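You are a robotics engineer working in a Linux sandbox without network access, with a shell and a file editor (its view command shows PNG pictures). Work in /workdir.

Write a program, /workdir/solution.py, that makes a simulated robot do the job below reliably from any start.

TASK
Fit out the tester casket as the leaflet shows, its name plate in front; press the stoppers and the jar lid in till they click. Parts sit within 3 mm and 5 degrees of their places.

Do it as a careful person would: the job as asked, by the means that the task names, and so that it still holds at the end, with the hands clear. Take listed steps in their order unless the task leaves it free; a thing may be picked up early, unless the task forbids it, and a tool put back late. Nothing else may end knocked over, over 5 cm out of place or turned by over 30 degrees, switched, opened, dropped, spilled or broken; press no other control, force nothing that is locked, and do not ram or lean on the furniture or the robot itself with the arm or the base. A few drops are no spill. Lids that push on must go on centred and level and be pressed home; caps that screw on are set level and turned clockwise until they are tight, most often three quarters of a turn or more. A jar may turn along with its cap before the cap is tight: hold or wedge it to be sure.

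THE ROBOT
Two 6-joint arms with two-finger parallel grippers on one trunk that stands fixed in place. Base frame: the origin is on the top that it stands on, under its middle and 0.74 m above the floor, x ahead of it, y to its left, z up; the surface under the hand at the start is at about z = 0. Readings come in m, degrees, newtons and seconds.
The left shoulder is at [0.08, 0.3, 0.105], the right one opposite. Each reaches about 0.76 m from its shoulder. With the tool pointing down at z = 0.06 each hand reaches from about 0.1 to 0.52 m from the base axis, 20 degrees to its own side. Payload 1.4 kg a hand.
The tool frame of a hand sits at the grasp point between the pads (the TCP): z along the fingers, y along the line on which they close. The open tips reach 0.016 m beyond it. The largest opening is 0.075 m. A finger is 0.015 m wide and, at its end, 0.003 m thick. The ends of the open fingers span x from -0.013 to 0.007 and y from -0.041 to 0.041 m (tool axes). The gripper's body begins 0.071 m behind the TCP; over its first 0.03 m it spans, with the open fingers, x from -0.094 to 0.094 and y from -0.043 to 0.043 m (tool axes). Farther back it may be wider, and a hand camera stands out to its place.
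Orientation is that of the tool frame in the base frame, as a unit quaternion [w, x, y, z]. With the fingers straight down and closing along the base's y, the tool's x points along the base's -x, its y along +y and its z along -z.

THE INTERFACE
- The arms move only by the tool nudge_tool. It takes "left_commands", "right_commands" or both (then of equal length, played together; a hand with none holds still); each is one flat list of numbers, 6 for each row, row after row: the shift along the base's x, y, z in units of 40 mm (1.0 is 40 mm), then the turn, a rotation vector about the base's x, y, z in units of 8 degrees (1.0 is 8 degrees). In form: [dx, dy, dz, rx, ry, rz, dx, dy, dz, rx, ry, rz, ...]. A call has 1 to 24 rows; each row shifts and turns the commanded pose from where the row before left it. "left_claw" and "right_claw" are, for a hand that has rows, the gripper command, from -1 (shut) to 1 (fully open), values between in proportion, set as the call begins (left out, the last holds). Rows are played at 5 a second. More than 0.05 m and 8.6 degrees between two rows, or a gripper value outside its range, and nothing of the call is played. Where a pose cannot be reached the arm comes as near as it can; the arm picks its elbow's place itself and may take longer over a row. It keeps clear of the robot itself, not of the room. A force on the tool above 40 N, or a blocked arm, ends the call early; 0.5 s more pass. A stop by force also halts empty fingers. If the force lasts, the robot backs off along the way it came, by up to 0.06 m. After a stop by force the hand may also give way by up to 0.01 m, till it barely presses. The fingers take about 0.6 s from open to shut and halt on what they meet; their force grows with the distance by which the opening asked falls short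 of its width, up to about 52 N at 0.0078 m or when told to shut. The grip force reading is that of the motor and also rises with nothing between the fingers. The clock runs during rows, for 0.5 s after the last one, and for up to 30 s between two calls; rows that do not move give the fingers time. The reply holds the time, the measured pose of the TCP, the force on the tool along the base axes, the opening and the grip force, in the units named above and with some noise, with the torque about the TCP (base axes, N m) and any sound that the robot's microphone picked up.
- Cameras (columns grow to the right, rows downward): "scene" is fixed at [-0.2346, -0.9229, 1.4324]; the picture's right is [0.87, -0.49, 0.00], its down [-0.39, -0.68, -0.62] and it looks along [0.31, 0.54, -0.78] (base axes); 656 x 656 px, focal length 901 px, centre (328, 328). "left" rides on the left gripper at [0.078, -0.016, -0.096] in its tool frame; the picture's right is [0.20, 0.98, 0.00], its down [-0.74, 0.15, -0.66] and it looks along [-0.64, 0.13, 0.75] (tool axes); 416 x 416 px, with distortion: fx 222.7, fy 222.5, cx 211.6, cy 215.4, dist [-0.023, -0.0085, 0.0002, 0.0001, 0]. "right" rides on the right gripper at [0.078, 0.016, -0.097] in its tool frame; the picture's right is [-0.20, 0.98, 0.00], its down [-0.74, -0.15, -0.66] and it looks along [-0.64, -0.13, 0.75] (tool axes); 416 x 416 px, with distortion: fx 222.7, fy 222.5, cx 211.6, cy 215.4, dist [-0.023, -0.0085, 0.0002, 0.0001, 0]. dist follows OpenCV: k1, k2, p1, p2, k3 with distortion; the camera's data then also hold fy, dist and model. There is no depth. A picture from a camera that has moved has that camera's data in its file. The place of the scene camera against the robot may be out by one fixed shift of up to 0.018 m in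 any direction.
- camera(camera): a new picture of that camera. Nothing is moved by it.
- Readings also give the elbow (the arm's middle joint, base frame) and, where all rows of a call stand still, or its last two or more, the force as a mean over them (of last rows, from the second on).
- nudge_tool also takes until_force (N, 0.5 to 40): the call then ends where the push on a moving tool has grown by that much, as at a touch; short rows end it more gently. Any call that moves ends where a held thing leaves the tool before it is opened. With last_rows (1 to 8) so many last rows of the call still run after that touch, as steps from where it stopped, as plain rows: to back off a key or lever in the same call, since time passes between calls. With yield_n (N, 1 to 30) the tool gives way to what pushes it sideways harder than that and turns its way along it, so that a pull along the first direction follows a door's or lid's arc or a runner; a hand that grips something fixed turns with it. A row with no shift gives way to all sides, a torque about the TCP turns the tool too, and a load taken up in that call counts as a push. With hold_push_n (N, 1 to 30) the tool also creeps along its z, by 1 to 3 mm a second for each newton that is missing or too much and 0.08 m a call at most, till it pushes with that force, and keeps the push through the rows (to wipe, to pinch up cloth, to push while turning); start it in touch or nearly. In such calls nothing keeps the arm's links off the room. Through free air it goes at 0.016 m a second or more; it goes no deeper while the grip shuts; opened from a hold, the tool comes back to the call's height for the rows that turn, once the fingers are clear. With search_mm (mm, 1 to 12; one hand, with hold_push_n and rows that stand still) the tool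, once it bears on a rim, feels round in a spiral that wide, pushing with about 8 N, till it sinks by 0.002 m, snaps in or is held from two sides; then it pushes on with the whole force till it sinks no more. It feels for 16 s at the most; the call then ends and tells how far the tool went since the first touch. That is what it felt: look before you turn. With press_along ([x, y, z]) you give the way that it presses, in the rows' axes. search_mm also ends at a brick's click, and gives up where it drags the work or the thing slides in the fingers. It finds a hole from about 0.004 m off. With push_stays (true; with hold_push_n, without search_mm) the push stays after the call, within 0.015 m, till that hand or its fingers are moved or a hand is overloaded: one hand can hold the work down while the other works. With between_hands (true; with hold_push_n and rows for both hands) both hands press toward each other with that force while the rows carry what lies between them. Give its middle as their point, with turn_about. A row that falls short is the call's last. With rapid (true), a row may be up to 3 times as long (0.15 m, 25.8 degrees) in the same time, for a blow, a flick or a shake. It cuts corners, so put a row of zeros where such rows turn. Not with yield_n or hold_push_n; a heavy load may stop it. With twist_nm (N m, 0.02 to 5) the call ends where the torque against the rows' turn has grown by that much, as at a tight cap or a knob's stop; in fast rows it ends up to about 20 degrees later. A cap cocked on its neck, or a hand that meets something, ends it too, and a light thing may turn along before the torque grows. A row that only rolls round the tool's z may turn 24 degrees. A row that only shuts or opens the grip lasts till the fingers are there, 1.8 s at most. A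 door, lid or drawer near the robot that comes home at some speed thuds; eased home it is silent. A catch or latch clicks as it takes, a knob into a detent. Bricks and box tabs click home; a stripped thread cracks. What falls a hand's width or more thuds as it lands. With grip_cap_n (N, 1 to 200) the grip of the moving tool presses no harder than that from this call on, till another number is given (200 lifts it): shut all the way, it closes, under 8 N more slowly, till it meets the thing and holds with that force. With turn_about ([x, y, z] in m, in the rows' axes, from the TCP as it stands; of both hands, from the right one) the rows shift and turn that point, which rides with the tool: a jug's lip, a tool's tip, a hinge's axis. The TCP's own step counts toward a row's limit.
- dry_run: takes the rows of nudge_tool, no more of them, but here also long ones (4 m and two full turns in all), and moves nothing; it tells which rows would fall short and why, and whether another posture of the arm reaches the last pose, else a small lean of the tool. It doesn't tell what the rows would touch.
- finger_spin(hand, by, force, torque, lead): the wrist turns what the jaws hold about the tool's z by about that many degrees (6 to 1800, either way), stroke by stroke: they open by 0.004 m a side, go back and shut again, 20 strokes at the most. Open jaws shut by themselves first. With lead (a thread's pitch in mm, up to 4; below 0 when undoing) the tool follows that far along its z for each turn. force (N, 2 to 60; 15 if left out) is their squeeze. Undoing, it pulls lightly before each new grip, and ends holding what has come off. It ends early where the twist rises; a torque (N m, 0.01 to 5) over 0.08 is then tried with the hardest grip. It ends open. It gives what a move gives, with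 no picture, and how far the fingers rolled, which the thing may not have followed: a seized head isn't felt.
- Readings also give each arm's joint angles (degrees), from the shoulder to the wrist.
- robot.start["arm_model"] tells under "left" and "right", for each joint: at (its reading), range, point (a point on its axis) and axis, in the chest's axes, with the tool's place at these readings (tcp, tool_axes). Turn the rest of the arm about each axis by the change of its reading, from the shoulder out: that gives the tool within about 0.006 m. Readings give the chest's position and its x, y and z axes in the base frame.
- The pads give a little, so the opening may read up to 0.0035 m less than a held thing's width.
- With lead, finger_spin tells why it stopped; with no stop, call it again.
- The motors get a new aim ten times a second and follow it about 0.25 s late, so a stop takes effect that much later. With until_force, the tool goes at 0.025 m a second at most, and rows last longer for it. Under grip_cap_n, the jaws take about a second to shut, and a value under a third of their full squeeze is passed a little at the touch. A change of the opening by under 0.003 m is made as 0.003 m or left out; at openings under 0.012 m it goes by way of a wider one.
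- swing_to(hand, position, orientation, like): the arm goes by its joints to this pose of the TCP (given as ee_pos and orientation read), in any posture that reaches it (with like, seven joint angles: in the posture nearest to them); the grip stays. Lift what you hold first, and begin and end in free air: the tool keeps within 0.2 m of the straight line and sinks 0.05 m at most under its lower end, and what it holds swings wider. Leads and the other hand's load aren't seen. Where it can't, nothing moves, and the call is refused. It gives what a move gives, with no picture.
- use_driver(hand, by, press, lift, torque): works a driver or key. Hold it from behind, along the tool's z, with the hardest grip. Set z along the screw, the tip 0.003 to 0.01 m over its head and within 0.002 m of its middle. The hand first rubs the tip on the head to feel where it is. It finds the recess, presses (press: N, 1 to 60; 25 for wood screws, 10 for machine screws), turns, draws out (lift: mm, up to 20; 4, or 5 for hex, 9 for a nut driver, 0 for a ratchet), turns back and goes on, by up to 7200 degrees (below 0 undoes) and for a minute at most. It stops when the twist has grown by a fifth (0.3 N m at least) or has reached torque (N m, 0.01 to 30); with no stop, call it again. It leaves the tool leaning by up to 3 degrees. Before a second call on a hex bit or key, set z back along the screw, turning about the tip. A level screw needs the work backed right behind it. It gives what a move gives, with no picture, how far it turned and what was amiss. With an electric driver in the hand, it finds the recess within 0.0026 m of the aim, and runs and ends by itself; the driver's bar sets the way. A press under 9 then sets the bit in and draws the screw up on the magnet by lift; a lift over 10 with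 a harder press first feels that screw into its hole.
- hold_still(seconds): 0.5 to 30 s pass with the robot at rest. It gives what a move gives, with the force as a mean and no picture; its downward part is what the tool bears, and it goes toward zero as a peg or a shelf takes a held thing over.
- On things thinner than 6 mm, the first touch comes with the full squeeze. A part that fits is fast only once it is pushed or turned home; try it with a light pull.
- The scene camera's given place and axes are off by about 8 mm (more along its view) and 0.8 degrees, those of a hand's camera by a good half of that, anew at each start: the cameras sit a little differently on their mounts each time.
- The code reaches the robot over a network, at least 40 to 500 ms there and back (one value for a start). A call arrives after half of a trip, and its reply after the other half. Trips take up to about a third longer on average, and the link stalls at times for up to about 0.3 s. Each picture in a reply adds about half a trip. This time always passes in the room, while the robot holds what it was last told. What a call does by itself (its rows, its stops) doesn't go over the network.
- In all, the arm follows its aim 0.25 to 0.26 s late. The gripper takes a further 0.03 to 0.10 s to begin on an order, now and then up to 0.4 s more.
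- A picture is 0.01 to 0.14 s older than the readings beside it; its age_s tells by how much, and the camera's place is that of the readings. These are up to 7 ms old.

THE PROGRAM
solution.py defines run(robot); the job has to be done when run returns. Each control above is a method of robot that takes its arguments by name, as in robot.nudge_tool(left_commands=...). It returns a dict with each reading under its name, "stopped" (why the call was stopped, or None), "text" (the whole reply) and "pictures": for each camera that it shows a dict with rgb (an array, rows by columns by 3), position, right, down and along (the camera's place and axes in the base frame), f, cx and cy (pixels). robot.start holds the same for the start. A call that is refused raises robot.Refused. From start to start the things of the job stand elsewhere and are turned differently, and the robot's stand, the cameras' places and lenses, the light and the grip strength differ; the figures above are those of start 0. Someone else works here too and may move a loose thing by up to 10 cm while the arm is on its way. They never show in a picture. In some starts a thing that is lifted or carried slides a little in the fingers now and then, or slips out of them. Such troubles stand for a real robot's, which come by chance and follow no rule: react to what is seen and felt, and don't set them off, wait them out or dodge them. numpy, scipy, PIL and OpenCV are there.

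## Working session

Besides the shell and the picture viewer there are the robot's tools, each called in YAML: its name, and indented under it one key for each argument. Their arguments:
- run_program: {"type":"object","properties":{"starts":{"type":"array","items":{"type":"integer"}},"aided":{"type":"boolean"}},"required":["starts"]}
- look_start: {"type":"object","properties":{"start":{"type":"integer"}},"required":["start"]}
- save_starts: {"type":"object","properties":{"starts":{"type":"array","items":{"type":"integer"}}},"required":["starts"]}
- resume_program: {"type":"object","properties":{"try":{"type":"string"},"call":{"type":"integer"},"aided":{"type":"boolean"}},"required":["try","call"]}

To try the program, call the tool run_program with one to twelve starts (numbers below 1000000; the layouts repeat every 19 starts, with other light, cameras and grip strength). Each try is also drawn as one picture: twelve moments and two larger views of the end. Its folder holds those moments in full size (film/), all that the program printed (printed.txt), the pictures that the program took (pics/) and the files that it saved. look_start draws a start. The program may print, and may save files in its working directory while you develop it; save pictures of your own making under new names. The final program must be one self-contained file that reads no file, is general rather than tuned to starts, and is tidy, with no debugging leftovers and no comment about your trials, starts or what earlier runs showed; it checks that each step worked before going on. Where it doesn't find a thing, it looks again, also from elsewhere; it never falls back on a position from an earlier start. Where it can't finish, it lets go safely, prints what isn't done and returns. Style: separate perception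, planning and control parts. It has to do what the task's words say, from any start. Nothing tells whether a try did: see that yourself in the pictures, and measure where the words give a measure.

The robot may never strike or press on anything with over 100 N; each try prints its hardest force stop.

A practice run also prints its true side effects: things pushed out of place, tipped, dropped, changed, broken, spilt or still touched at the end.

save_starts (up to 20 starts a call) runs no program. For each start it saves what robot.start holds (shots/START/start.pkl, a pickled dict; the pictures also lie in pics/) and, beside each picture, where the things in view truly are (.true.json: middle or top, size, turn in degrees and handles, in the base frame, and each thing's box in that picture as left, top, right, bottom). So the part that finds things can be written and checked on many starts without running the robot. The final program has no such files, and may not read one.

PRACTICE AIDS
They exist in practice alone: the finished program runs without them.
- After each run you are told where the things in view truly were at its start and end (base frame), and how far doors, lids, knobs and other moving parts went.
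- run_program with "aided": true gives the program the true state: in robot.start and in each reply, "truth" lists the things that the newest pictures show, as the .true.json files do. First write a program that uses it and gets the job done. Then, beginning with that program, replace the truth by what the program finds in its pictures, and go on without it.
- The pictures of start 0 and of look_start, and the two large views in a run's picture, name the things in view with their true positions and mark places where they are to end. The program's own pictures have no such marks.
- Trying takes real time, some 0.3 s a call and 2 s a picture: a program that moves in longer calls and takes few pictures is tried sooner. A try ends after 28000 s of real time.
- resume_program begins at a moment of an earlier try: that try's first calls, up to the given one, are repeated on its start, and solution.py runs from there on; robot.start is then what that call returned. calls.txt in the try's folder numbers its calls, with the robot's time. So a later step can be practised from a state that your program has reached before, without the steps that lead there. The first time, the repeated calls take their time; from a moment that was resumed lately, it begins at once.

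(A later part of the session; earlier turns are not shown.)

```bash
cd /workdir && cat src/f_find.py src/g_plan.py
```

```text
# ======================================================================================
# Perception: finding the things
# ======================================================================================

GRID = 3 * MM
TABLE_GRID = np.stack(np.meshgrid(np.arange(-0.07, 0.72, GRID), np.arange(-0.63, 0.63, GRID), indexing="ij"), -1)


def over_table(points):
    """Whether things with these middles would be on the table, clear of its edges and of the wall."""
    return (np.abs(points[..., 0] - 0.32) < 0.375) & (np.abs(points[..., 1]) < 0.605)


@dataclass
class Sign:
    """How a thing shows from above: flat patches of paint (None is the colour in its name)."""

    stance: np.ndarray
    patches: list
    yaws: np.ndarray = (0,)  # the turns of the patches to try
    twist: float = 1.0  # how far its true turn may be from theirs


# The sign of each thing as it usually rests, and then as it lies if it has toppled.
SIGNS = {
    CASKET: [Sign(UPRIGHT, [("rosewood", block(93, 51, 30, 30))], np.arange(0, 180, 5), 4)],
    LEAFLET: [Sign(UPRIGHT, [("white", block(25, 212, 5, 5, x=25))], np.arange(-20, 21, 2), 2)],
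    DIVIDER_RACK: [Sign(UPRIGHT, [("wood", block(104, 60, 18, 18))], np.arange(0, 180, 4), 3)],
    STOPPER_RACK: [Sign(UPRIGHT, [("wood", block(126, 19, 18, 18))], np.arange(0, 180, 3), 2)],
    DECANTER: [Sign(UPRIGHT, [(None, drum(17, 30, 30))], twist=8),
               Sign(LYING_DECANTER, [(None, block(22, 17, 30, 30, x=2.5)), (None, block(8, 8, 24, 24, x=-30))],
                    np.arange(0, 360, 10), 8)],
    JAR: [Sign(UPRIGHT, [("dark", drum(14, 54, 54))])],
    FUNNEL: [Sign(UPRIGHT, [("copper", drum(15, 6, 6))])],
    LID: [Sign(UPRIGHT, [("white", drum(16, 10, 10))])],
    STOPPER: [Sign(LYING_STOPPER, [("gold", block(10, 7, 10, 10, x=-3, rounding=5)),
                                   ("white", block(4, 4, 10, 10, x=12))], np.arange(0, 360, 15), 10)],
}


def table_colour(views):
    points = np.c_[TABLE_GRID[40:190:3, 15:-15:3].reshape(-1, 2), np.zeros(50 * 130)]
    colours = np.vstack([view.lookup(view.smooth, view.project(points[unhidden(view, points, ())])) for view in views])
    greys = colours.mean(1, keepdims=True) + 1
    return np.median(colours / greys, 0) * np.median(greys)


def paint_share(views, points, paint, others):
    """The share of the paint where the views show the points, and in how many views that is."""
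    seen = [view.lookup(painted(view, paint), view.project(points[unhidden(view, points, others)])) for view in views]
    count = sum(map(len, seen))
    return sum(map(np.sum, seen)) / max(count, 1), count / len(points)


def paint_map(views, paint, level, others):
    """For each cell of the table's grid at a level, the share of the views in which it has the paint."""
    points = np.c_[TABLE_GRID.reshape(-1, 2), np.full(TABLE_GRID.size // 2, level)]
    total, weights = np.zeros(len(points)), np.full(len(points), 1e-3)
    for view in views:
        free = view.clear.copy()
        for other in others:
            free &= ~view.outline(apply(other.pose, other.shape.corners), 1)
        cells = np.flatnonzero(unit(points - view.eye) @ view.pose[:3, 2] > 0.6)
        pixels = view.project(points[cells])
        weight = view.lookup(free, pixels) * unit(view.eye - points[cells])[:, 2] ** 3
        total[cells] += weight * view.lookup(painted(view, paint), pixels)
        weights[cells] += weight
    return (total / (weights + 0.03)).reshape(TABLE_GRID.shape[:2]).astype(np.float32)


def likely_spots(views, thing, sign, others, count):
    """The spots where the sign's patches fit best, with none of their paint round them."""
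    scores = np.zeros((len(sign.yaws),) + TABLE_GRID.shape[:2], np.float32)
    for paint, patch in sign.patches:
        shares = paint_map(views, paint or thing.name.split()[0], patch[2], others)
        reach = int((np.linalg.norm(np.abs(patch[:2]) + patch[3:5]) + 0.016) / GRID)
        cells = np.stack(np.mgrid[-reach:reach + 1, -reach:reach + 1, :1], -1)[:, :, 0] * GRID + patch[2] * UP
        for score, yaw in zip(scores, sign.yaws):
            away = Shape([patch]).distance(apply(turn("z", -yaw), cells))
            inside, around = away < 1e-6, (away > 5 * MM) & (away < 14 * MM)
            score += cv2.filter2D(shares, -1, inside / inside.sum() - around / around.sum()) / len(sign.patches)
    best = scores.max(0) * over_table(TABLE_GRID)
    peaks = np.argwhere((best == ndimage.maximum_filter(best, 9)) & (best > 0.1))
    peaks = sorted(map(tuple, peaks), key=lambda peak: -best[peak])[:count]
    return [(best[peak], on_table(*TABLE_GRID[peak], sign.yaws[scores[:, peak[0], peak[1]].argmax()])) for peak in peaks]


def best_views(views, thing, others, count):
    """The views that show most of the thing, from near and from above."""

    def worth(view):
        shown = unhidden(view, apply(thing.pose, thing.shape.skin), in_front(view, thing, others)).mean()
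        return shown**2 * np.sqrt(abs(unit(view.eye - thing.middle)[2])) / np.linalg.norm(view.eye - thing.middle)

    ranked = sorted(((worth(view), index) for index, view in enumerate(views)), reverse=True)
    return [views[index] for value, index in ranked[:count] if value > max(0.3 * ranked[0][0], 0.1)]


def confirm(views, thing, others, twist):
    """Fit the thing in each of the views that show most of it, and keep the fit that they all bear out best; gives how well."""
    views, start, best = best_views(views, thing, others, 3), replace(thing), 0.0
    for view in views:
        fit = measure(view, start, others, 6, twist)
        if fit.merit > 0.45:
            guess = replace(thing, pose=flattened(fit.pose @ invert(thing.stance)) @ thing.stance)
            merits = [fit.merit] + [measure(other, guess, others, 2, min(twist, 4)).merit for other in views if other is not view]
            if (max(merits) + np.mean(merits)) / 2 > best:
                thing.pose, best = guess.pose, (max(merits) + np.mean(merits)) / 2
        if best > 0.8:
            break
    return best


def overlaps(thing, others, fringe):
    """Whether more than that share of the thing lies inside the others."""
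    points = apply(thing.pose, 0.8 * thing.shape.skin + 0.2 * thing.shape.middle)
    return np.any([other.shape.distance(apply(invert(other.pose), points)) < -0.5 * MM for other in others], 0).mean() > fringe


def guesses(views, thing, others, count, hints, toppled):
    """Poses worth a fit: score by colour, pose, stance, doubt about the turn, and how far the fit may stray."""
    for sign in SIGNS.get(thing.shape, ())[:1 + toppled]:
        for score, spot in likely_spots(views, thing, sign, others, count):
            yield score, spot @ sign.stance, sign.stance, sign.twist, np.inf
    for spot, stance, stray in hints:
        share, _ = paint_share(views, apply(spot @ stance, thing.shape.middle[None] + 7 * MM * UP), marks_of(thing)[0][0], others)
        yield max(share, 0.3), spot @ stance, stance, 2.0, stray


def find(views, missing, others, hints, toppled):
    """Look for things that are all alike, and give the best places found to as many of them as there are.

    While some stay missing, it gives leads: spots that have their colour but were not borne out, each after its score.
    """
    found, leads = [], []
    for score, pose, stance, twist, stray in guesses(views, missing[0], others, 2 * len(missing) + 2, hints, toppled):
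        guess = Thing(missing[0].name, missing[0].shape, pose, stance)
        support = confirm(views, guess, others, twist) if score > 0.25 else 0.0
        note("find", guess.name, guess.spot[:2, 3], heading(guess.spot[:3, 0]), score, support) if score > 0.29 else 0  # DEV
        if support > 0.55 and score + 1.5 * support > 1.42 and over_table(guess.middle) and distance(guess.pose, pose) < stray:
            found.append((score + 1.5 * support, guess, 0.1 if np.isinf(stray) else 0.65))
        elif score > 0.6 and np.isinf(stray):
            leads.append((score, *pose[:2, 3]))
    missing, others = list(missing), list(others)
    for _, guess, fringe in sorted(found, key=lambda entry: -entry[0]):
        if missing and not overlaps(guess, others, fringe):
            thing = missing.pop(0)
            thing.pose, thing.stance, thing.fallen = guess.pose, guess.stance, False
        others.append(guess)
    return leads if missing else []


def free_fit(view, model, expected, covariance):
    """Search by the covariance, then let go of it, so that the fit says what the picture alone says."""
    start = locate(view, model, expected, covariance, samples=4800, keep=8).pose
    return refine(view, model, start, spread(8, 8, 8, 4, 4, 4))


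def facing_like(pose, other):
    """The casket's pose or its half turn, whichever is nearer to the other, if there is one."""
    return pose if other is None or pose[:3, 0] @ other[:3, 0] > 0 else pose @ turn("z", 180)


def casket_model(view, pose, contents, others):
    return model_of(view, Thing("", CASKET, pose), others + [replace(part, pose=pose @ part.place) for part in contents])


def spot_casket(view, before, contents, others):
    """The best fit of the casket anywhere in a view whose own pose may be some degrees and centimetres out."""
    best = NO_FIT
    for _, spot in likely_spots([view], Thing("", CASKET), SIGNS[CASKET][0], others, 3):
        spot, ray = facing_like(spot, before), unit(spot[:3, 3] - view.eye)
        model = casket_model(view, spot, contents, others)
        for beyond in (0, -15, 15, -30, 30):
            fit = free_fit(view, model, shift(beyond * MM * ray) @ spot, spread(8, 8, 6, 2.2, 2.2, 5))
            if fit.support > best.support and fit.count > 120 and abs(fit.pose[2, 3]) < 0.04:
                best = fit
        note("spot", spot[:2, 3], _, best.support, best.count)  # DEV
        if best.support > 0.8:
            break
    return best


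def plate_evidence(views, casket, others):
    """Above 0 if the name plate is on the casket's -y side, as its frame has it; below 0 if on the other."""
    evidence = 0.0
    for side in (1, -1):
        points = apply(casket.pose, [(x * MM, -side * 51.5 * MM, z * MM) for x in range(-36, 37, 4) for z in (12, 20, 28)])
        facing = [view for view in views if unit(view.eye - points.mean(0)) @ casket.pose[:3, 1] * side < -0.25]
        share, count = paint_share(facing, points, "gold", [other for other in others if other is not casket])
        note("plate", side, share, count)  # DEV
        evidence += side * (min(share, 0.4) - 0.2) / 0.2 * min(count, 1.0)
    return evidence


class Bench:
    """All that is known of the things on the table."""

    RACK_SLOTS = {LONG_DIVIDER: [at(0, 48, 0)], SHORT_DIVIDER: [at(-52, 0, 0), at(52, 0, 0), at(0, -48, 0)]}
    RACK_HOLES = [at(x, 0, 0) for x in range(-105, 106, 42)]
    IN_PLACE = 5 * MM  # a part that is found this near its place in the casket is in it

    def __init__(self):
        self.casket, self.leaflet = Thing("casket", CASKET), Thing("leaflet", LEAFLET)
        self.divider_rack, self.stopper_rack = Thing("divider rack", DIVIDER_RACK), Thing("stopper rack", STOPPER_RACK)
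        self.fixtures = [self.leaflet, self.divider_rack, self.stopper_rack]
        self.parts = ([Thing("long divider", LONG_DIVIDER)] + [Thing("short divider", SHORT_DIVIDER) for _ in range(3)]
                      + [Thing(f"{colour} decanter", DECANTER) for colour in COLOURS]
                      + [Thing("jar", JAR), Thing("funnel", FUNNEL), Thing("lid", LID)]
                      + [Thing("stopper", STOPPER) for _ in range(6)])
        self.stands = [Thing("pole", POLE, np.eye(4))] + [Thing("arm's foot", ARM_FOOT, on_table(*base[:2]))
                                                          for base in ARM_BASES.values()]

    @property
    def things(self):
        return [self.casket] + self.fixtures + self.parts

    @property
    def known(self):
        return [thing for thing in self.things if thing.pose is not None]

    def besides(self, thing):
        return [other for other in self.known if other is not thing]

    @property
    def missing(self):
        return [thing for thing in self.things if thing.pose is None]

    def loose(self, name=None):
        return [part for part in self.parts if part.place is None and name in (None, part.name)]

    def fitted(self, name):
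        return next((part for part in self.parts if part.place is not None and part.name == name), None)

    def goal(self, step):
        """The pose that the step's part is to have; None while what it goes into is not there."""
        host = self.fitted(step.host) if step.host else self.casket
        return None if host is None or host.pose is None else host.pose @ step.place

    def move_casket(self, pose):
        """Put the casket and all that is in it at the pose; None if it is lost."""
        self.casket.pose = pose
        for part in self.parts:
            if part.place is not None:
                part.pose = None if pose is None else pose @ part.place

    def find(self, views, toppled=False):
        """Look in the views for the things that are missing; gives the spots that are most worth a closer look."""
        leads = []
        for _, alike in itertools.groupby(self.missing, lambda thing: thing.name):
            alike = list(alike)
            leads += find(views, alike, self.known + self.stands, self._hints(alike[0]), toppled)
            if alike[0] is self.divider_rack and self.divider_rack.pose is not None:
                self._turn_rack(views)
        return [np.array(spot) for _, *spot in sorted(leads, reverse=True)[:2]]

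    def _hints(self, thing):
        """Free places that are made for the thing: the spot, the stance there, and how far off it may be."""
        hints = []
        if thing.shape is STOPPER and self.stopper_rack.pose is not None:
            hints += [(self.stopper_rack.pose @ hole, IN_STOPPER_RACK, 25 * MM) for hole in self.RACK_HOLES]
        if thing.shape in self.RACK_SLOTS and self.divider_rack.pose is not None:
            hints += [(self.divider_rack.pose @ slot, IN_DIVIDER_RACK, 25 * MM) for slot in self.RACK_SLOTS[thing.shape]]
        if thing.shape is LONG_DIVIDER or self.fitted("long divider"):
            goals = [self.goal(step) for step in STEPS if step.part == thing.name and step.host != LOOK_ALIKES.get(step.part, "")]
            hints += [(flattened(goal), upwards(goal[2, 3]), self.IN_PLACE) for goal in goals if goal is not None]
        taken = [other.pose for other in self.known if other.shape is thing.shape]
        return [hint for hint in hints if all(distance(hint[0] @ hint[1], pose) > 15 * MM for pose in taken)]

    def _turn_rack(self, views):
        """The rack alone looks the same both ways round; the long divider tells which way it stands, and just where."""
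        slot = self.RACK_SLOTS[LONG_DIVIDER][0] @ IN_DIVIDER_RACK
        dividers = [Thing("", LONG_DIVIDER, self.divider_rack.pose @ turn("z", yaw) @ slot, IN_DIVIDER_RACK) for yaw in (0, 180)]
        divider = max(dividers, key=lambda divider: confirm(views, divider, self.known, 1.5))
        self.divider_rack.pose = divider.pose @ invert(slot)
# ======================================================================================
# Planning: clearances and paths
# ======================================================================================


class Trouble(Exception):
    """A step did not work out."""


class Stuck(Trouble):
    """There is no plan for a step as things stand."""


def gaps(points, radii, things):
    """For each set of balls (sets by balls by 3), its gap to each of the things and to the table."""
    flat, sizes = points.reshape(-1, 3), np.tile(radii, len(points))
    result = np.full((len(things), len(points)), 0.03)
    for row, thing in zip(result, things):
        middle, reach = thing.middle, thing.shape.radius + 0.03
        near = np.flatnonzero(np.abs(flat[:, 0] - middle[0]) < reach + sizes)
        near = near[np.linalg.norm(flat[near] - middle, axis=1) < reach + sizes[near]]
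        np.minimum.at(row, near // len(radii), thing.shape.distance(apply(invert(thing.pose), flat[near])) - sizes[near])
    return np.c_[result.T, (points[..., 2] - np.where(radii > 0, radii, -6 * MM)).min(1)]


@dataclass
class Load:
    """A held thing in the tool's frame: points on its skin, and its axis that has to stay near upright."""

    points: np.ndarray = field(default_factory=lambda: np.zeros((0, 3)))
    up: np.ndarray = None

    @classmethod
    def of(cls, thing, grip):
        """The load of a thing in whose frame the tool has the pose grip."""
        return cls(apply(invert(grip), thing.shape.skin), grip[2, :3] if thing.shape in (CASKET, JAR) and thing.stance is UPRIGHT else None)


NO_LOAD = Load()


class Reach:
    """What one arm can do among the things, without moving it."""

    def __init__(self, side, calibration):
        self.side, self.calibration, self.linkage = side, calibration, calibration.linkages[side]

    def angles(self, tools):
        return self.calibration.angles(self.side, tools)

    def tools(self, angles):
        return self.calibration.tool(Posture(self.side, angles))

    def clearance(self, angles, opening, things, load=NO_LOAD):
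        """For each posture, the gaps of the hand, the arm and its load: to each thing, the table and the robot itself.

        The robot refuses a pose that meets its pole by the readings, whatever the true gap is.
        """
        tools, (upper, fore, wrist, root) = self.tools(angles), self.linkage.links(angles)
        lens = self.calibration.mount(self.side)[:3, 3] + [0.006, 0, -0.008]
        skin = np.vstack([both_fingers(FINGER_SKIN, opening), load.points])
        balls = np.vstack([HAND_BALLS, np.r_[lens, 0.021]])
        hand = apply(tools, balls[:, :3])
        forearm = np.stack([wrist[:, :3, 3] + share * (fore - wrist)[:, :3, 3] for share in (0, 0.25, 0.5)], 1)
        gap = gaps(np.concatenate([apply(tools, skin), hand, forearm], 1),
                   np.r_[np.zeros(len(skin)), balls[:, 3], 0.045, 0.04, 0.04], things)
        own = apply(invert(upper), hand)
        own[..., 2] -= np.clip(own[..., 2], 0, self.linkage.UPPER)
        as_read = apply(root, balls[:, :3] + self.linkage.HAND)
        return np.c_[gap, (np.linalg.norm(own, axis=-1) - balls[:, 3] - 0.046).min(1),
                     (np.linalg.norm(as_read[..., :2], axis=-1) - balls[:, 3] - 0.052).min(1)]

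    def risk(self, tools, opening, things, load=NO_LOAD, least=2 * MM):
        """A cost for each row of tool poses that the hand has to pass; infinite where it cannot."""
        angles = self.angles(tools)
        margin = self.linkage.margin(angles).min(1)
        good = np.flatnonzero(margin > 2.5)
        cost = np.full(len(tools), np.inf)
        if len(good):
            gap = self.clearance(angles[good].reshape(-1, 6), opening, things, load).reshape(len(good), -1).min(1)
            cost[good] = np.where(gap > least, 2 * np.exp(-gap / 0.005), np.inf) + 1.5 * np.exp(-margin[good] / 5)
        return cost

    def vantages(self, target, distances, opening, things, load=NO_LOAD):
        """Postures that put the target in the clear part of the picture, and the camera's places in them."""
        pitch, side, roll = np.meshgrid((-55, -40, -25, -10, 5, 20), (-30, -15, 0, 15, 30), np.arange(-100, 101, 25))
        turns = turn("z", heading(target - self.linkage.base)) @ turn("y", pitch) @ turn("x", side) @ turn("z", roll)
        turns, mount = (turns @ FINGERS_DOWN).reshape(-1, 4, 4), self.calibration.mount(self.side)
        tools = np.vstack([shift(target) @ turns @ shift(-apply(mount, distance * unit(np.array([0, -0.38, 1]))))
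                           for distance in distances])
        tools = tools[self.risk(tools[:, None], opening, things, load, least=0.016) < 0.7]
        return self.angles(tools), apply(tools, mount[:3, 3])

    def _vias(self, start, goal):
        """Postures over both ends and over the way between them, with the hand's pitch kept as far as may be."""
        random = np.random.default_rng(0)
        lifts = np.array([(6, 0), (12, 4), (20, 10), (30, 22), (18, -6), (35, 10), (45, 35)])
        lifts = np.vstack([lifts, lifts, random.uniform((2, -10), (45, 35), (70, 2))])
        shares = np.r_[np.zeros(7), np.ones(7), random.choice([0, 0, 0.5, 1, 1], 70)]
        vias = start + shares[:, None] * (goal - start) + lifts @ [[0, -1, 0, 1, 0, 0], [0, 0, 1, -1, 0, 0]]
        vias[14:] += random.normal(size=(70, 6)) * [20, 0, 0, 4, 8, 20]
        hubs = [(swing, *bend, *wrist) for swing in np.linspace(start[0], goal[0], 3) for wrist in (start[4:], goal[4:])
                for bend in ((0, 100, 78), (-12, 105, 65), (15, 80, 75), (0, 90, 55))]
        return np.clip(np.vstack([vias, hubs]), self.linkage.LOW + 3, self.linkage.HIGH - 3)

    def route(self, start, goal, opening, things, load=NO_LOAD):
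        """Corners in joint space of a way that keeps clear of the things."""
        ends = self.tools(np.array([start, goal]))[:, :3, 3]
        room = self.clearance(np.array([start, goal]), opening, things, load)

        def shortfall(path):
            tools = self.tools(path)
            away = np.linalg.norm(tools[:, None, :3, 3] - ends, axis=-1)
            wanted = np.minimum(0.016, (room - 0.3 * np.abs(room) - MM + 0.25 * away[..., None]).min(1))
            tipped = -1 if load.up is None else 0.1 * (np.cos(22 * DEG) - tools[:, 2, :3] @ load.up)
            return np.maximum((wanted - self.clearance(path, opening, things, load)).max(1), tipped)

        vias = self._vias(start, goal)
        corners = np.vstack([start, goal, vias[shortfall(vias) <= 0]])
        costs = 10 + np.linalg.norm((corners[:, None] - corners) * [1, 1, 1, 0.6, 0.6, 0.4], axis=-1)
        checked = set()
        while len(checked) < 400:
            lengths, previous = dijkstra(costs, indices=1, return_predecessors=True)
            if np.isinf(lengths[0]):
                break
            way = [0]
            while way[-1] != 1:
                way.append(previous[way[-1]])
            leg = next((leg for leg in zip(way, way[1:]) if leg not in checked), None)
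            if leg is None:
                return corners[way[1:]]
            first, last = corners[list(leg)]
            short = shortfall(np.linspace(first, last, int(np.abs(last - first).max() / 1.5) + 2)).max()
            if short > 0:
                costs[leg] = costs[leg[::-1]] = costs[leg] + (3e4 * short if short < 0.007 else np.inf)
            checked |= {leg, leg[::-1]}
        raise Stuck(f"no clear way for the {self.side} arm")
```

```bash
cd /workdir && cat src/h_grasp.py src/m_arm.py
```

```text
# ======================================================================================
# Planning: grasps, places and transfers
# ======================================================================================

RISE = 28 * MM  # how far above its grasp the hand looks at a part, and lifts it


@dataclass
class Grasp:
    """A way to hold a part."""

    pinch: np.ndarray  # the tool's axes at the point between the pads, in the part's frame
    width: float
    bite: float  # how far that point is from the fingertips
    aside: float  # how far off it the open hand comes down, to get a finger in beside a neighbour
    cost: float

    @property
    def closed(self):
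        return self.pinch @ shift(-1 * MM, 0, self.bite - 16 * MM)

    @property
    def tool(self):
        return self.closed @ shift(0, self.aside, 0)

    @property
    def tilt(self):
        return 180 - tilt_of(self.pinch)


def grasps(frame, width, bite, tilts, yaws=(0,), asides=(0,), cost=0.0):
    """Grasps (sizes in mm) from above the frame, with the camera on its -x side; a tilt lowers the camera."""
    return [Grasp(frame @ turn("z", yaw) @ turn("y", -tilt) @ FINGERS_DOWN, width * MM, bite * MM, aside * MM, cost)
            for yaw in yaws for tilt in tilts for aside in asides]


@dataclass
class Handling:
    """How a kind of part is held and put down."""

    grasps: list
    period: float  # the turn about its z after which it is the same again
    rests: list  # the stances in which it may be put aside, the best first, and the turns to try for each
    weight: float = 0.0  # newtons

    @property
    def twins(self):
        return turn("z", np.arange(0, 360, self.period))


def leaning(radius, angle):
    """The stance of a round foot on its rim, from which it falls upright."""
    return at(radius, 0, 0) @ turn("y", angle) @ at(-radius, 0, 0)


def settled(stance):
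    """The stance that a thing takes when it is let go in this one."""
    return UPRIGHT if tilt_of(stance) < 45 else stance


TILTS, ACROSS, ALL_ROUND = (-15, 0, 15, 30, 42), (-120, -105, -90, -75, -60, 75, 90, 105, 120), range(-180, 180, 15)
ANY_WAY = range(0, 360, 20)
HANDLING = {
    CASKET: Handling([grasp for side in (1, -1) for x, y, yaws, cost in ((87.5, 0, (90, 270), 0.5), (-21, 45.5, (0, 180), 0),
                                                                         (0, 45.5, (0, 180), 0), (21, 45.5, (0, 180), 0))
                      for grasp in grasps(at(x * side, y * side, 30), 11, 9, (0, 15, 30), yaws, cost=cost)],
                     360, [(UPRIGHT, range(0, 360, 45))], weight=6.0),
    LONG_DIVIDER: Handling(grasps(at(-21, 0, 23), 4, 7, (-10, 0, 15, 30)), 180, [(UPRIGHT, range(0, 180, 30))]),
    SHORT_DIVIDER: Handling(grasps(at(-22, 0, 24), 4, 6, (-10, 0, 15, 30)) + grasps(at(18, 0, 24), 4, 6, (0, 15, 30), cost=0.5),
                            180, [(UPRIGHT, range(0, 180, 30))]),
    DECANTER: Handling(grasps(at(0, 0, 56), 18.6, 5, TILTS, range(0, 90, 15))
                       + grasps(at(0, 0, 56), 18.6, 5, (-55, -45, -30, 52, 60, 90), range(0, 90, 30), cost=2)
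                       + grasps(at(0, 0, 34), 35, 7, range(-105, 106, 15), cost=2)
                       + grasps(at(0, 0, 11) @ turn("y", 180), 35, 7, range(-60, 61, 15), cost=2),
                       90, [(UPRIGHT, (0, 30, 60)), (leaning(17.5, 15), ANY_WAY), (LYING_DECANTER, ANY_WAY)], weight=0.7),
    JAR: Handling(grasps(at(0, 0, 47), 35.4, 7, TILTS) + grasps(at(0, 0, 42), 35.4, 5, range(-105, 106, 15), cost=2)
                  + grasps(at(0, 0, 11) @ turn("y", 180), 35.4, 5, range(-60, 61, 15), cost=2),
                  15, [(UPRIGHT, (0,)), (leaning(17.5, 15), ANY_WAY), (lying(17.5, 56), ANY_WAY)], weight=0.5),
    FUNNEL: Handling(grasps(at(0, 0, 45), 6.3, 7, TILTS) + grasps(at(0, 0, 36), 7, 3, (-75, -68, -60, -45, -30, 52, 60, 68, 75, 90, 105), cost=2),
                     15, [(UPRIGHT, (0,)), (leaning(17.5, 38), ANY_WAY), (LYING_FUNNEL, ANY_WAY)]),
    LID: Handling(grasps(at(0, 0, 20), 12, 5, TILTS[:-1]) + grasps(at(0, 0, 8), 35, 4, ALL_ROUND, cost=2),
                  15, [(UPRIGHT, (0,)), (leaning(15, 35), ANY_WAY)]),
    STOPPER: Handling(grasps(at(0, 0, 18), 17.6, 4.5, (-45, *ACROSS)) + grasps(at(0, 0, 21), 17.6, 5, (-15, 0, 15))
                      + grasps(at(0, 0, 18), 17.6, 3.5, (-30, 30, 50, -135, 135, -155, 155, 180), cost=1.5)
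                      + grasps(at(0, 0, 18), 17.6, 4.5, ACROSS, asides=(-4.5, 4.5), cost=1)
                      + grasps(at(0, 0, 18), 17.6, 4.5, ACROSS, asides=(-7.5, 7.5), cost=3)
                      + grasps(at(0, 0, 4), 10.6, 4, (-90, -105, -120, 105, 120), cost=1.5)
                      + grasps(at(0, 0, 19) @ turn("x", 90), 37, 4.5, (-15, 0, 15), (0, 180), cost=3),
                      15, [(LYING_STOPPER, ANY_WAY), (UPRIGHT, (0,))]),
}


@dataclass
class Move:
    """One carry of a thing by one hand."""

    cost: float
    side: str
    thing: Thing
    grasp: Grasp
    opening: float
    end: np.ndarray
    twins: tuple  # the turns of the thing, at the start and at the end, for which the grasp is meant
    rise: float  # how far above its end the thing is brought first
    stance: np.ndarray = None  # its stance at the end, if that is a stop on the table and not its goal


class Planner:
    """Chooses hand, grasp and, where one carry will not do, a stop on the table."""

    CASKET_SPOT = np.array([0.21, 0.0])
    STOP_COST = 1.5
    SPARES = (13 * MM, 7 * MM)  # how much wider than a part the fingers open: as a rule, and where room is short
    STEEPEST = dict(zip(SPARES, (50, 63)))  # how far the hand may tilt then

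    def __init__(self, calibration, bench):
        self.bench, self.reaches = bench, {side: Reach(side, calibration) for side in SIDES}
        self.reserved = []

    def obstacles(self, side, leaving_out=None, wary=False):
        """What the arm has to keep clear of; wary adds all the room where an unseen part may be."""
        other = next(name for name in SIDES if name != side)
        rooms = [(ROUND_POLE, UPRIGHT), (BACK_WALL, UPRIGHT), (ROUND_PARKED_ARM, on_table(*ARM_BASES[other][:2], 55 * SIDES[other]))]
        rooms += [(ROUND_FOOT, on_table(*base[:2])) for base in ARM_BASES.values()]
        rooms += [(OVER_TABLE, UPRIGHT)] * wary + [(BEFORE_LEAFLET, UPRIGHT)] * (self.bench.leaflet.pose is None)
        return self.bench.besides(leaving_out) + [Thing("", *room) for room in rooms]

    def casket_spot(self):
        """Where the casket is to stand, in reach of both hands with its plate to the robot, and the parts in the way."""
        options = []
        for dx, dy in itertools.product((0, 0.01, 0.02, 0.035, -0.01), np.arange(-0.06, 0.061, 0.01)):
            spot = Thing("", CASKET, on_table(*(self.CASKET_SPOT + [dx, dy]), -90))
            blocking = [thing for thing in self.bench.besides(self.bench.casket)
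                        if footprint_gap(thing, spot) < (0.08 if thing.fallen else 0.014)]
            cost = np.hypot(2 * dx, dy) + sum(0.02 if thing.shape in HANDLING else 1 for thing in blocking)
            options.append((cost, len(options), spot, blocking))
        _, _, spot, blocking = min(options)
        self.reserved = [spot]
        return spot.pose, [thing for thing in blocking if thing.shape in HANDLING]

    def _costs(self, side, thing, poses, rise, spare, choice=None):
        """For each grasp and each pose the least cost of holding the thing there, and its turn for that."""
        handling = HANDLING[thing.shape]
        choice = choice or handling.grasps
        tools = poses[:, None] @ handling.twins @ np.array([grasp.tool for grasp in choice])[:, None, None]
        tilt, lean = 180 - tilt_of(tools), np.abs(tools[..., 2, 1])
        costs, widths = np.full(tilt.shape, np.inf), np.array([grasp.width for grasp in choice])
        for width in set(widths):
            fair = (tilt < self.STEEPEST[spare]) & (lean < 0.3 + 0.2 * thing.fallen) & (widths == width)[:, None, None]
            rows = np.stack([tools[fair], upwards(rise) @ tools[fair]], 1)
            shut = Load(both_fingers(FINGER_HEEL, width - 1.5 * MM))
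            costs[fair] = self.reaches[side].risk(rows, width + spare, self.obstacles(side, thing), shut, 0.4 * (spare - 7 * MM))
        costs += 0.012 * tilt + 0.2 * np.maximum(tilt - 50, 0) + 3 * lean
        for miss in thing.misses:
            costs += 1.5 * np.exp(-(np.linalg.norm(apply(tools - miss, HAND_BALLS[-1, :3]), axis=-1) / 0.05) ** 2)
        return costs.min(2), handling.twins[costs.argmin(2)]

    def _picks(self, thing, spare):
        """For each hand, the grasps in which it can take the thing: with their cost and the thing's turn."""
        picks = {}
        for side in SIDES:
            costs, twins = self._costs(side, thing, thing.pose[None], RISE, spare)
            picks[side] = [(grasp, cost + grasp.cost, twin) for grasp, cost, twin
                           in zip(HANDLING[thing.shape].grasps, costs[:, 0], twins[:, 0]) if np.isfinite(cost)]
        return {side: found for side, found in picks.items() if found}

    def _moves(self, thing, picks, ends, rise, spare, stance=None):
        """All single carries to one of the ends, by cost."""
        moves = []
        for side, found in picks.items():
            puts, twins = self._costs(side, thing, ends, rise, spare, [grasp for grasp, _, _ in found])
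            for index, end in np.argwhere(np.isfinite(puts)):
                grasp, cost, twin = found[index]
                moves.append(Move(cost + puts[index, end], side, thing, grasp, max(grasp.width + spare, 13 * MM),
                                  ends[end], (twin, twins[index, end]), rise, stance))
        return sorted(moves, key=lambda move: move.cost)

    def regrip(self, thing):
        """The most upright grasp of a part where it is, for pressing on it."""
        for spare in self.SPARES:
            moves = [move for move in self._moves(thing, self._picks(thing, spare), thing.pose[None], RISE, spare)
                     if move.grasp.cost == 0 and move.grasp.tilt < 20]
            if moves:
                return min(moves, key=lambda move: move.cost + 0.1 * move.grasp.tilt)
        raise Stuck(f"no way to press the {thing.name}")

    def free_spots(self, thing, towards):
        """Places on the table with room round them, those that make for a short way first."""
        cells = np.array(list(itertools.product(np.arange(0.1, 0.47, 0.015), np.arange(-0.48, 0.49, 0.015), [0.005])))
        others = self.bench.besides(thing) + self.reserved + self.bench.stands
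        room = np.min([other.shape.distance(apply(invert(other.pose), cells)) - 0.045 * (other in self.bench.stands)
                       for other in others], 0)
        room -= thing.shape.radius if thing.shape.radius > 0.045 else 0.022
        way = np.linalg.norm(cells - thing.middle, axis=1) + np.linalg.norm(cells - towards, axis=1)
        costs = np.where(room > 0.016, way + 0.5 * np.exp(-room / 0.03), np.inf)
        while np.isfinite(costs.min()):
            cell = cells[costs.argmin()]
            costs[np.linalg.norm(cells - cell, axis=1) < 0.05] = np.inf
            yield cell[:2]

    def _onward(self, thing, rests, goal, rise, spare):
        """For each pose of rest, the least cost of one more carry: to the goal, or else one that can stand the thing up."""
        grasps, costs = HANDLING[thing.shape].grasps, []
        for side in SIDES:
            puts = np.array([grasp.cost if goal is not None or grasp.tilt < 70 else np.inf for grasp in grasps])
            puts = puts if goal is None else puts + self._costs(side, thing, goal[None], rise, spare)[0][:, 0]
            choice = [grasp for grasp, cost in zip(grasps, puts) if np.isfinite(cost)]
            if choice:
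                costs.append(self._costs(side, thing, rests, RISE, spare, choice)[0] + puts[np.isfinite(puts), None])
        return np.vstack([np.full(len(rests), np.inf), *costs]).min(0)

    def _stops(self, thing, picks, goal, rise, spare):
        """Carries to a stop on the table, in the best stance that can be had."""
        moves = []
        for rank, (stance, yaws) in enumerate(HANDLING[thing.shape].rests if picks else ()):
            for tried, spot in enumerate(self.free_spots(thing, thing.middle if goal is None else goal[:3, 3])):
                if tried > 30 or (moves and tried > min(3 * min(move.cost for move in moves) - 6, 12)):
                    break
                spots = np.array([on_table(*spot, yaw) for yaw in yaws])
                carries = self._moves(thing, picks, spots @ stance, RISE, spare, stance)
                onward = self._onward(thing, spots @ settled(stance), None if rank else goal, rise, spare) if carries else ()
                for rest, cost in zip(spots @ stance, onward):
                    for move in [move for move in carries if np.isfinite(cost) and (move.end == rest).all()][:2]:
                        move.cost += cost + self.STOP_COST + 0.03 * tried
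                        moves.append(move)
            if moves:
                break
        return moves

    def lift_of(self, thing):
        """How far the thing has to be lifted to come clear, which is more if it is in the casket."""
        inside = thing is not self.bench.casket and footprint_gap(thing, self.bench.casket) < 0
        return max(RISE, inside * (RIM + 15 * MM - apply(thing.pose, thing.shape.skin)[:, 2].min()))

    def _passable(self, move):
        reach, tool = self.reaches[move.side], move.grasp.closed
        poses = np.array([upwards(self.lift_of(move.thing)) @ move.thing.pose, upwards(move.rise) @ move.end])
        ends = reach.angles(poses @ np.array(move.twins) @ tool)
        try:
            reach.route(*ends, move.grasp.width, self.obstacles(move.side, move.thing), Load.of(move.thing, tool))
        except Stuck:
            return False
        return True

    def plan(self, thing, goal=None, rise=RISE, eager=False):
        """The next carry on the thing's way to the goal, or just out of the way. Eager spares a stop if it can."""
        for spare in self.SPARES:
            picks, moves = self._picks(thing, spare), []
            if goal is not None and not thing.fallen:
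                moves = [move for move in self._moves(thing, picks, goal[None], rise, spare) if move.grasp.cost < 1]
            if not moves or moves[0].cost > (8 if eager or thing.stance is IN_DIVIDER_RACK else 3):
                moves += self._stops(thing, picks, goal, rise, spare)
            move = next(filter(self._passable, sorted(moves, key=lambda move: move.cost)[:8]), None)
            if move:
                return move
        raise Stuck(f"no way to carry the {thing.name}")

    def put_away(self, move):
        """The rest of a carry that is given up: to a stop on the table."""
        for spare in self.SPARES:
            moves = self._stops(move.thing, {move.side: [(move.grasp, 0.0, move.twins[0])]}, None, RISE, spare)
            if moves:
                return min(moves, key=lambda move: move.cost)
        raise Stuck(f"no place to put the {move.thing.name} down")


def likeliest_opening(misses):
    """Where to try for an opening, against its believed place, after tries that ended at those points beside it."""
    places = lattice(np.arange(-4, 4.1, 0.5), np.arange(-4, 4.1, 0.5), [0])

    def catch(point):
        return np.exp(-((places[:, :2] - point) ** 2).sum(-1) / (1.4 * MM) ** 2)

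    belief, catches = catch(0) ** 0.4, catch(places[:, None, :2])
    for miss in misses:
        belief *= (1 - 0.6 * catches[(catches @ belief).argmax()]) * (1 - 0.8 * catch(miss))
    return places[(catches @ belief).argmax()]


def footprint_gap(thing, other):
    """How far a thing is from another on the table's plane."""
    points = apply(thing.pose, thing.shape.skin) * [1, 1, 0] + 5 * MM * UP
    return other.shape.distance(apply(invert(other.pose), points)).min()
# ======================================================================================
# Control: one arm
# ======================================================================================


def read_tool(reply, side):
    tool = shift(reply[f"{side}_ee_pos"])
    tool[:3, :3] = Rotation.from_quat(np.roll(reply[f"{side}_orientation"], -1)).as_matrix()
    return tool


class Arm:
    """Plays paths of the true tool as rows, leading each joint by what friction and load hold it back."""

    LAG = np.array([0.28, 0.65, 0.62, 0.45, 0.45, 0.42])
    STIFFNESS = np.array([80, 80, 80, 10, 10, 10]) * DEG  # N m a degree
    WIDEST = 0.075

    def __init__(self, robot, side, calibration, reply):
        self.robot, self.side, self.calibration, self.reply = robot, side, calibration, reply
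        self.linkage = calibration.linkages[side]
        self.angles = self.linkage.inverse(read_tool(reply, side))
        self.aim = self.commanded = self.angles
        self.play, self.asked_opening = np.zeros(6), self.WIDEST
        self.force, self.force_point = 0.0, np.zeros(3)  # the upward force that the tool is to bear, and where
        self.sounds = []
        self.table_colour = None

    def reading(self, name):
        return np.asarray(self.reply[f"{self.side}_{name}"], float)

    def _torques(self, angles):
        return self.linkage.torques(angles, self.force * UP, apply(self.linkage.forward(angles), self.force_point))

    @property
    def posture(self):
        return Posture(self.side, self.angles, self.play, self._torques(self.angles))

    @property
    def tool(self):
        return self.calibration.tool(self.posture)

    @property
    def opening(self):
        return float(self.reading("grip_width"))

    def clicked(self, since):
        return any(word in sound for sound in self.sounds[since:] for word in ("snap", "click"))

    def _moved_to(self, angles):
        self.play = np.clip(self.play + (angles - self.angles) / 0.2, -1, 1)
        self.angles = angles

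    def _take(self, reply):
        self.reply = reply
        self.sounds.append(reply.get("heard") or "")
        self._moved_to(self.linkage.inverse(read_tool(reply, self.side)))

    def _rows(self, commands):
        poses = self.linkage.forward(np.vstack([self.commanded, commands]))
        turns = Rotation.from_matrix(poses[1:, :3, :3] @ np.swapaxes(poses[:-1, :3, :3], 1, 2)).as_rotvec()
        return np.c_[np.diff(poses[:, :3, 3], axis=0) / 0.04, turns / (8 * DEG)]

    def send(self, aims, rest=2, **options):
        """Command joint angles row by row, with rows of rest after them."""
        commands = np.clip(aims - self._torques(aims) / self.STIFFNESS, self.linkage.LOW + 0.5, self.linkage.HIGH - 0.5)
        commands[:, 2] = np.maximum(commands[:, 2], self.linkage.CRANK + 6)
        lengths = np.linalg.norm(self._rows(commands).reshape(-1, 2, 3), axis=-1) / [1.1, 1.0]
        starts = np.vstack([self.commanded, commands])
        rows = np.vstack([np.linspace(start, end, int(length) + 2)[1:]
                          for start, end, length in zip(starts, commands, lengths.max(1))] + [commands[-1]] * rest)
        for first in range(0, len(rows), 24):
            part = rows[first:first + 24]
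            reply = self.robot.nudge_tool(**{f"{self.side}_commands": self._rows(part).ravel().tolist()}, **options)
            fault = reply["stopped"] or next((f"{key}: {reply[key]}" for key in reply if "out of reach" in key), None)
            for aim in () if fault else part - commands[-1] + aims[-1]:
                self._moved_to(np.clip(self.angles, aim - self.LAG, aim + self.LAG))
            self._take(reply)
            self.aim, self.commanded = aims[-1], part[-1]
            if fault:
                self.aim = self.commanded = self.angles
                self.pin()
                raise Trouble(f"the {self.side} arm was stopped ({fault})")

    def pin(self):
        """Give the commanded pose outright; after a stop, or many steps, the robot's own is no longer the same."""
        tool = self.linkage.forward(self.commanded)
        with contextlib.suppress(self.robot.Refused):
            self._take(self.robot.swing_to(hand=self.side, position=tool[:3, 3].tolist(),
                                           orientation=np.roll(Rotation.from_matrix(tool[:3, :3]).as_quat(), 1).tolist(),
                                           like=self.reading("joint angles").tolist()))

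    def _led(self, path):
        """Aims that draw the joints along a path of joint angles."""
        lead, aims = np.clip(self.aim - self.angles, -self.LAG, self.LAG), []
        for step, angles in zip(np.diff(np.vstack([self.angles, path]), axis=0), path):
            lead = np.clip(lead + 5 * step, -self.LAG, self.LAG)
            aims.append(angles + lead)
        return np.array(aims)

    def swing(self, corners, pace=1.0):
        """Go straight by the joints from corner to corner."""
        path = [self.angles]
        for corner in corners:
            poses = self.linkage.forward(np.linspace(path[-1], corner, 11))
            steps = to_twist(invert(poses[:-1]) @ poses[1:]).reshape(-1, 2, 3)
            count = int(10 * (np.linalg.norm(steps, axis=-1) / [0.034, 6.5 * DEG]).max() / pace) + 1
            path += list(np.linspace(path[-1], corner, count + 1)[1:]) + [corner]
        self.send(self._led(np.array(path[1:])), rest=1)

    def follow(self, tools):
        """Go through true poses of the tool, one a row."""
        plain = self.calibration.angles(self.side, tools)
        if self.linkage.margin(plain).min() < -4:
            raise Trouble(f"the {self.side} arm cannot reach there")
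        plays, play = [], self.play
        for step in np.diff(np.vstack([self.angles, plain]), axis=0):
            play = np.clip(play + step / 0.4, -1, 1)
            plays.append(play)
        self.send(self._led(self.calibration.angles(self.side, tools, np.array(plays), self._torques(plain))))

    def glide(self, tool, stride=0.008):
        """Go along the straight line."""
        step = to_twist(invert(self.tool) @ tool)
        count = int(max(np.linalg.norm(step[:3]) / stride, np.linalg.norm(step[3:]) / (4 * DEG))) + 1
        self.follow(between(self.tool, tool, count))

    def settle(self, tool, point=np.zeros(3), tolerance=0.8 * MM):
        """Glide to a pose in free air, and again while a point (in the tool's frame) stays off its place."""
        for _ in range(4):
            self.glide(tool)
            if np.linalg.norm(apply(self.tool, point) - apply(tool, point)) < tolerance:
                break

    def relax(self):
        """Stop pushing on anything."""
        self.force = 0.0
        self.send(self.angles[None], rest=1)

    def grip(self, opening):
        if abs(opening - self.asked_opening) > MM:
            self.asked_opening = opening
            self.send(self.aim[None], rest=1, **{f"{self.side}_claw": 2 * opening / self.WIDEST - 1})

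    def look(self):
        view = View(self.robot.camera(camera=self.side)["pictures"][self.side])
        self._moved_to(self.linkage.inverse(view.pose @ invert(self.calibration.mounts[self.side])))
        view.posture, view.table_colour = self.posture, self.table_colour
        view.pose = self.calibration.camera(view.posture)
        view.cover_hand(self.tool, self.opening)
        return view
```

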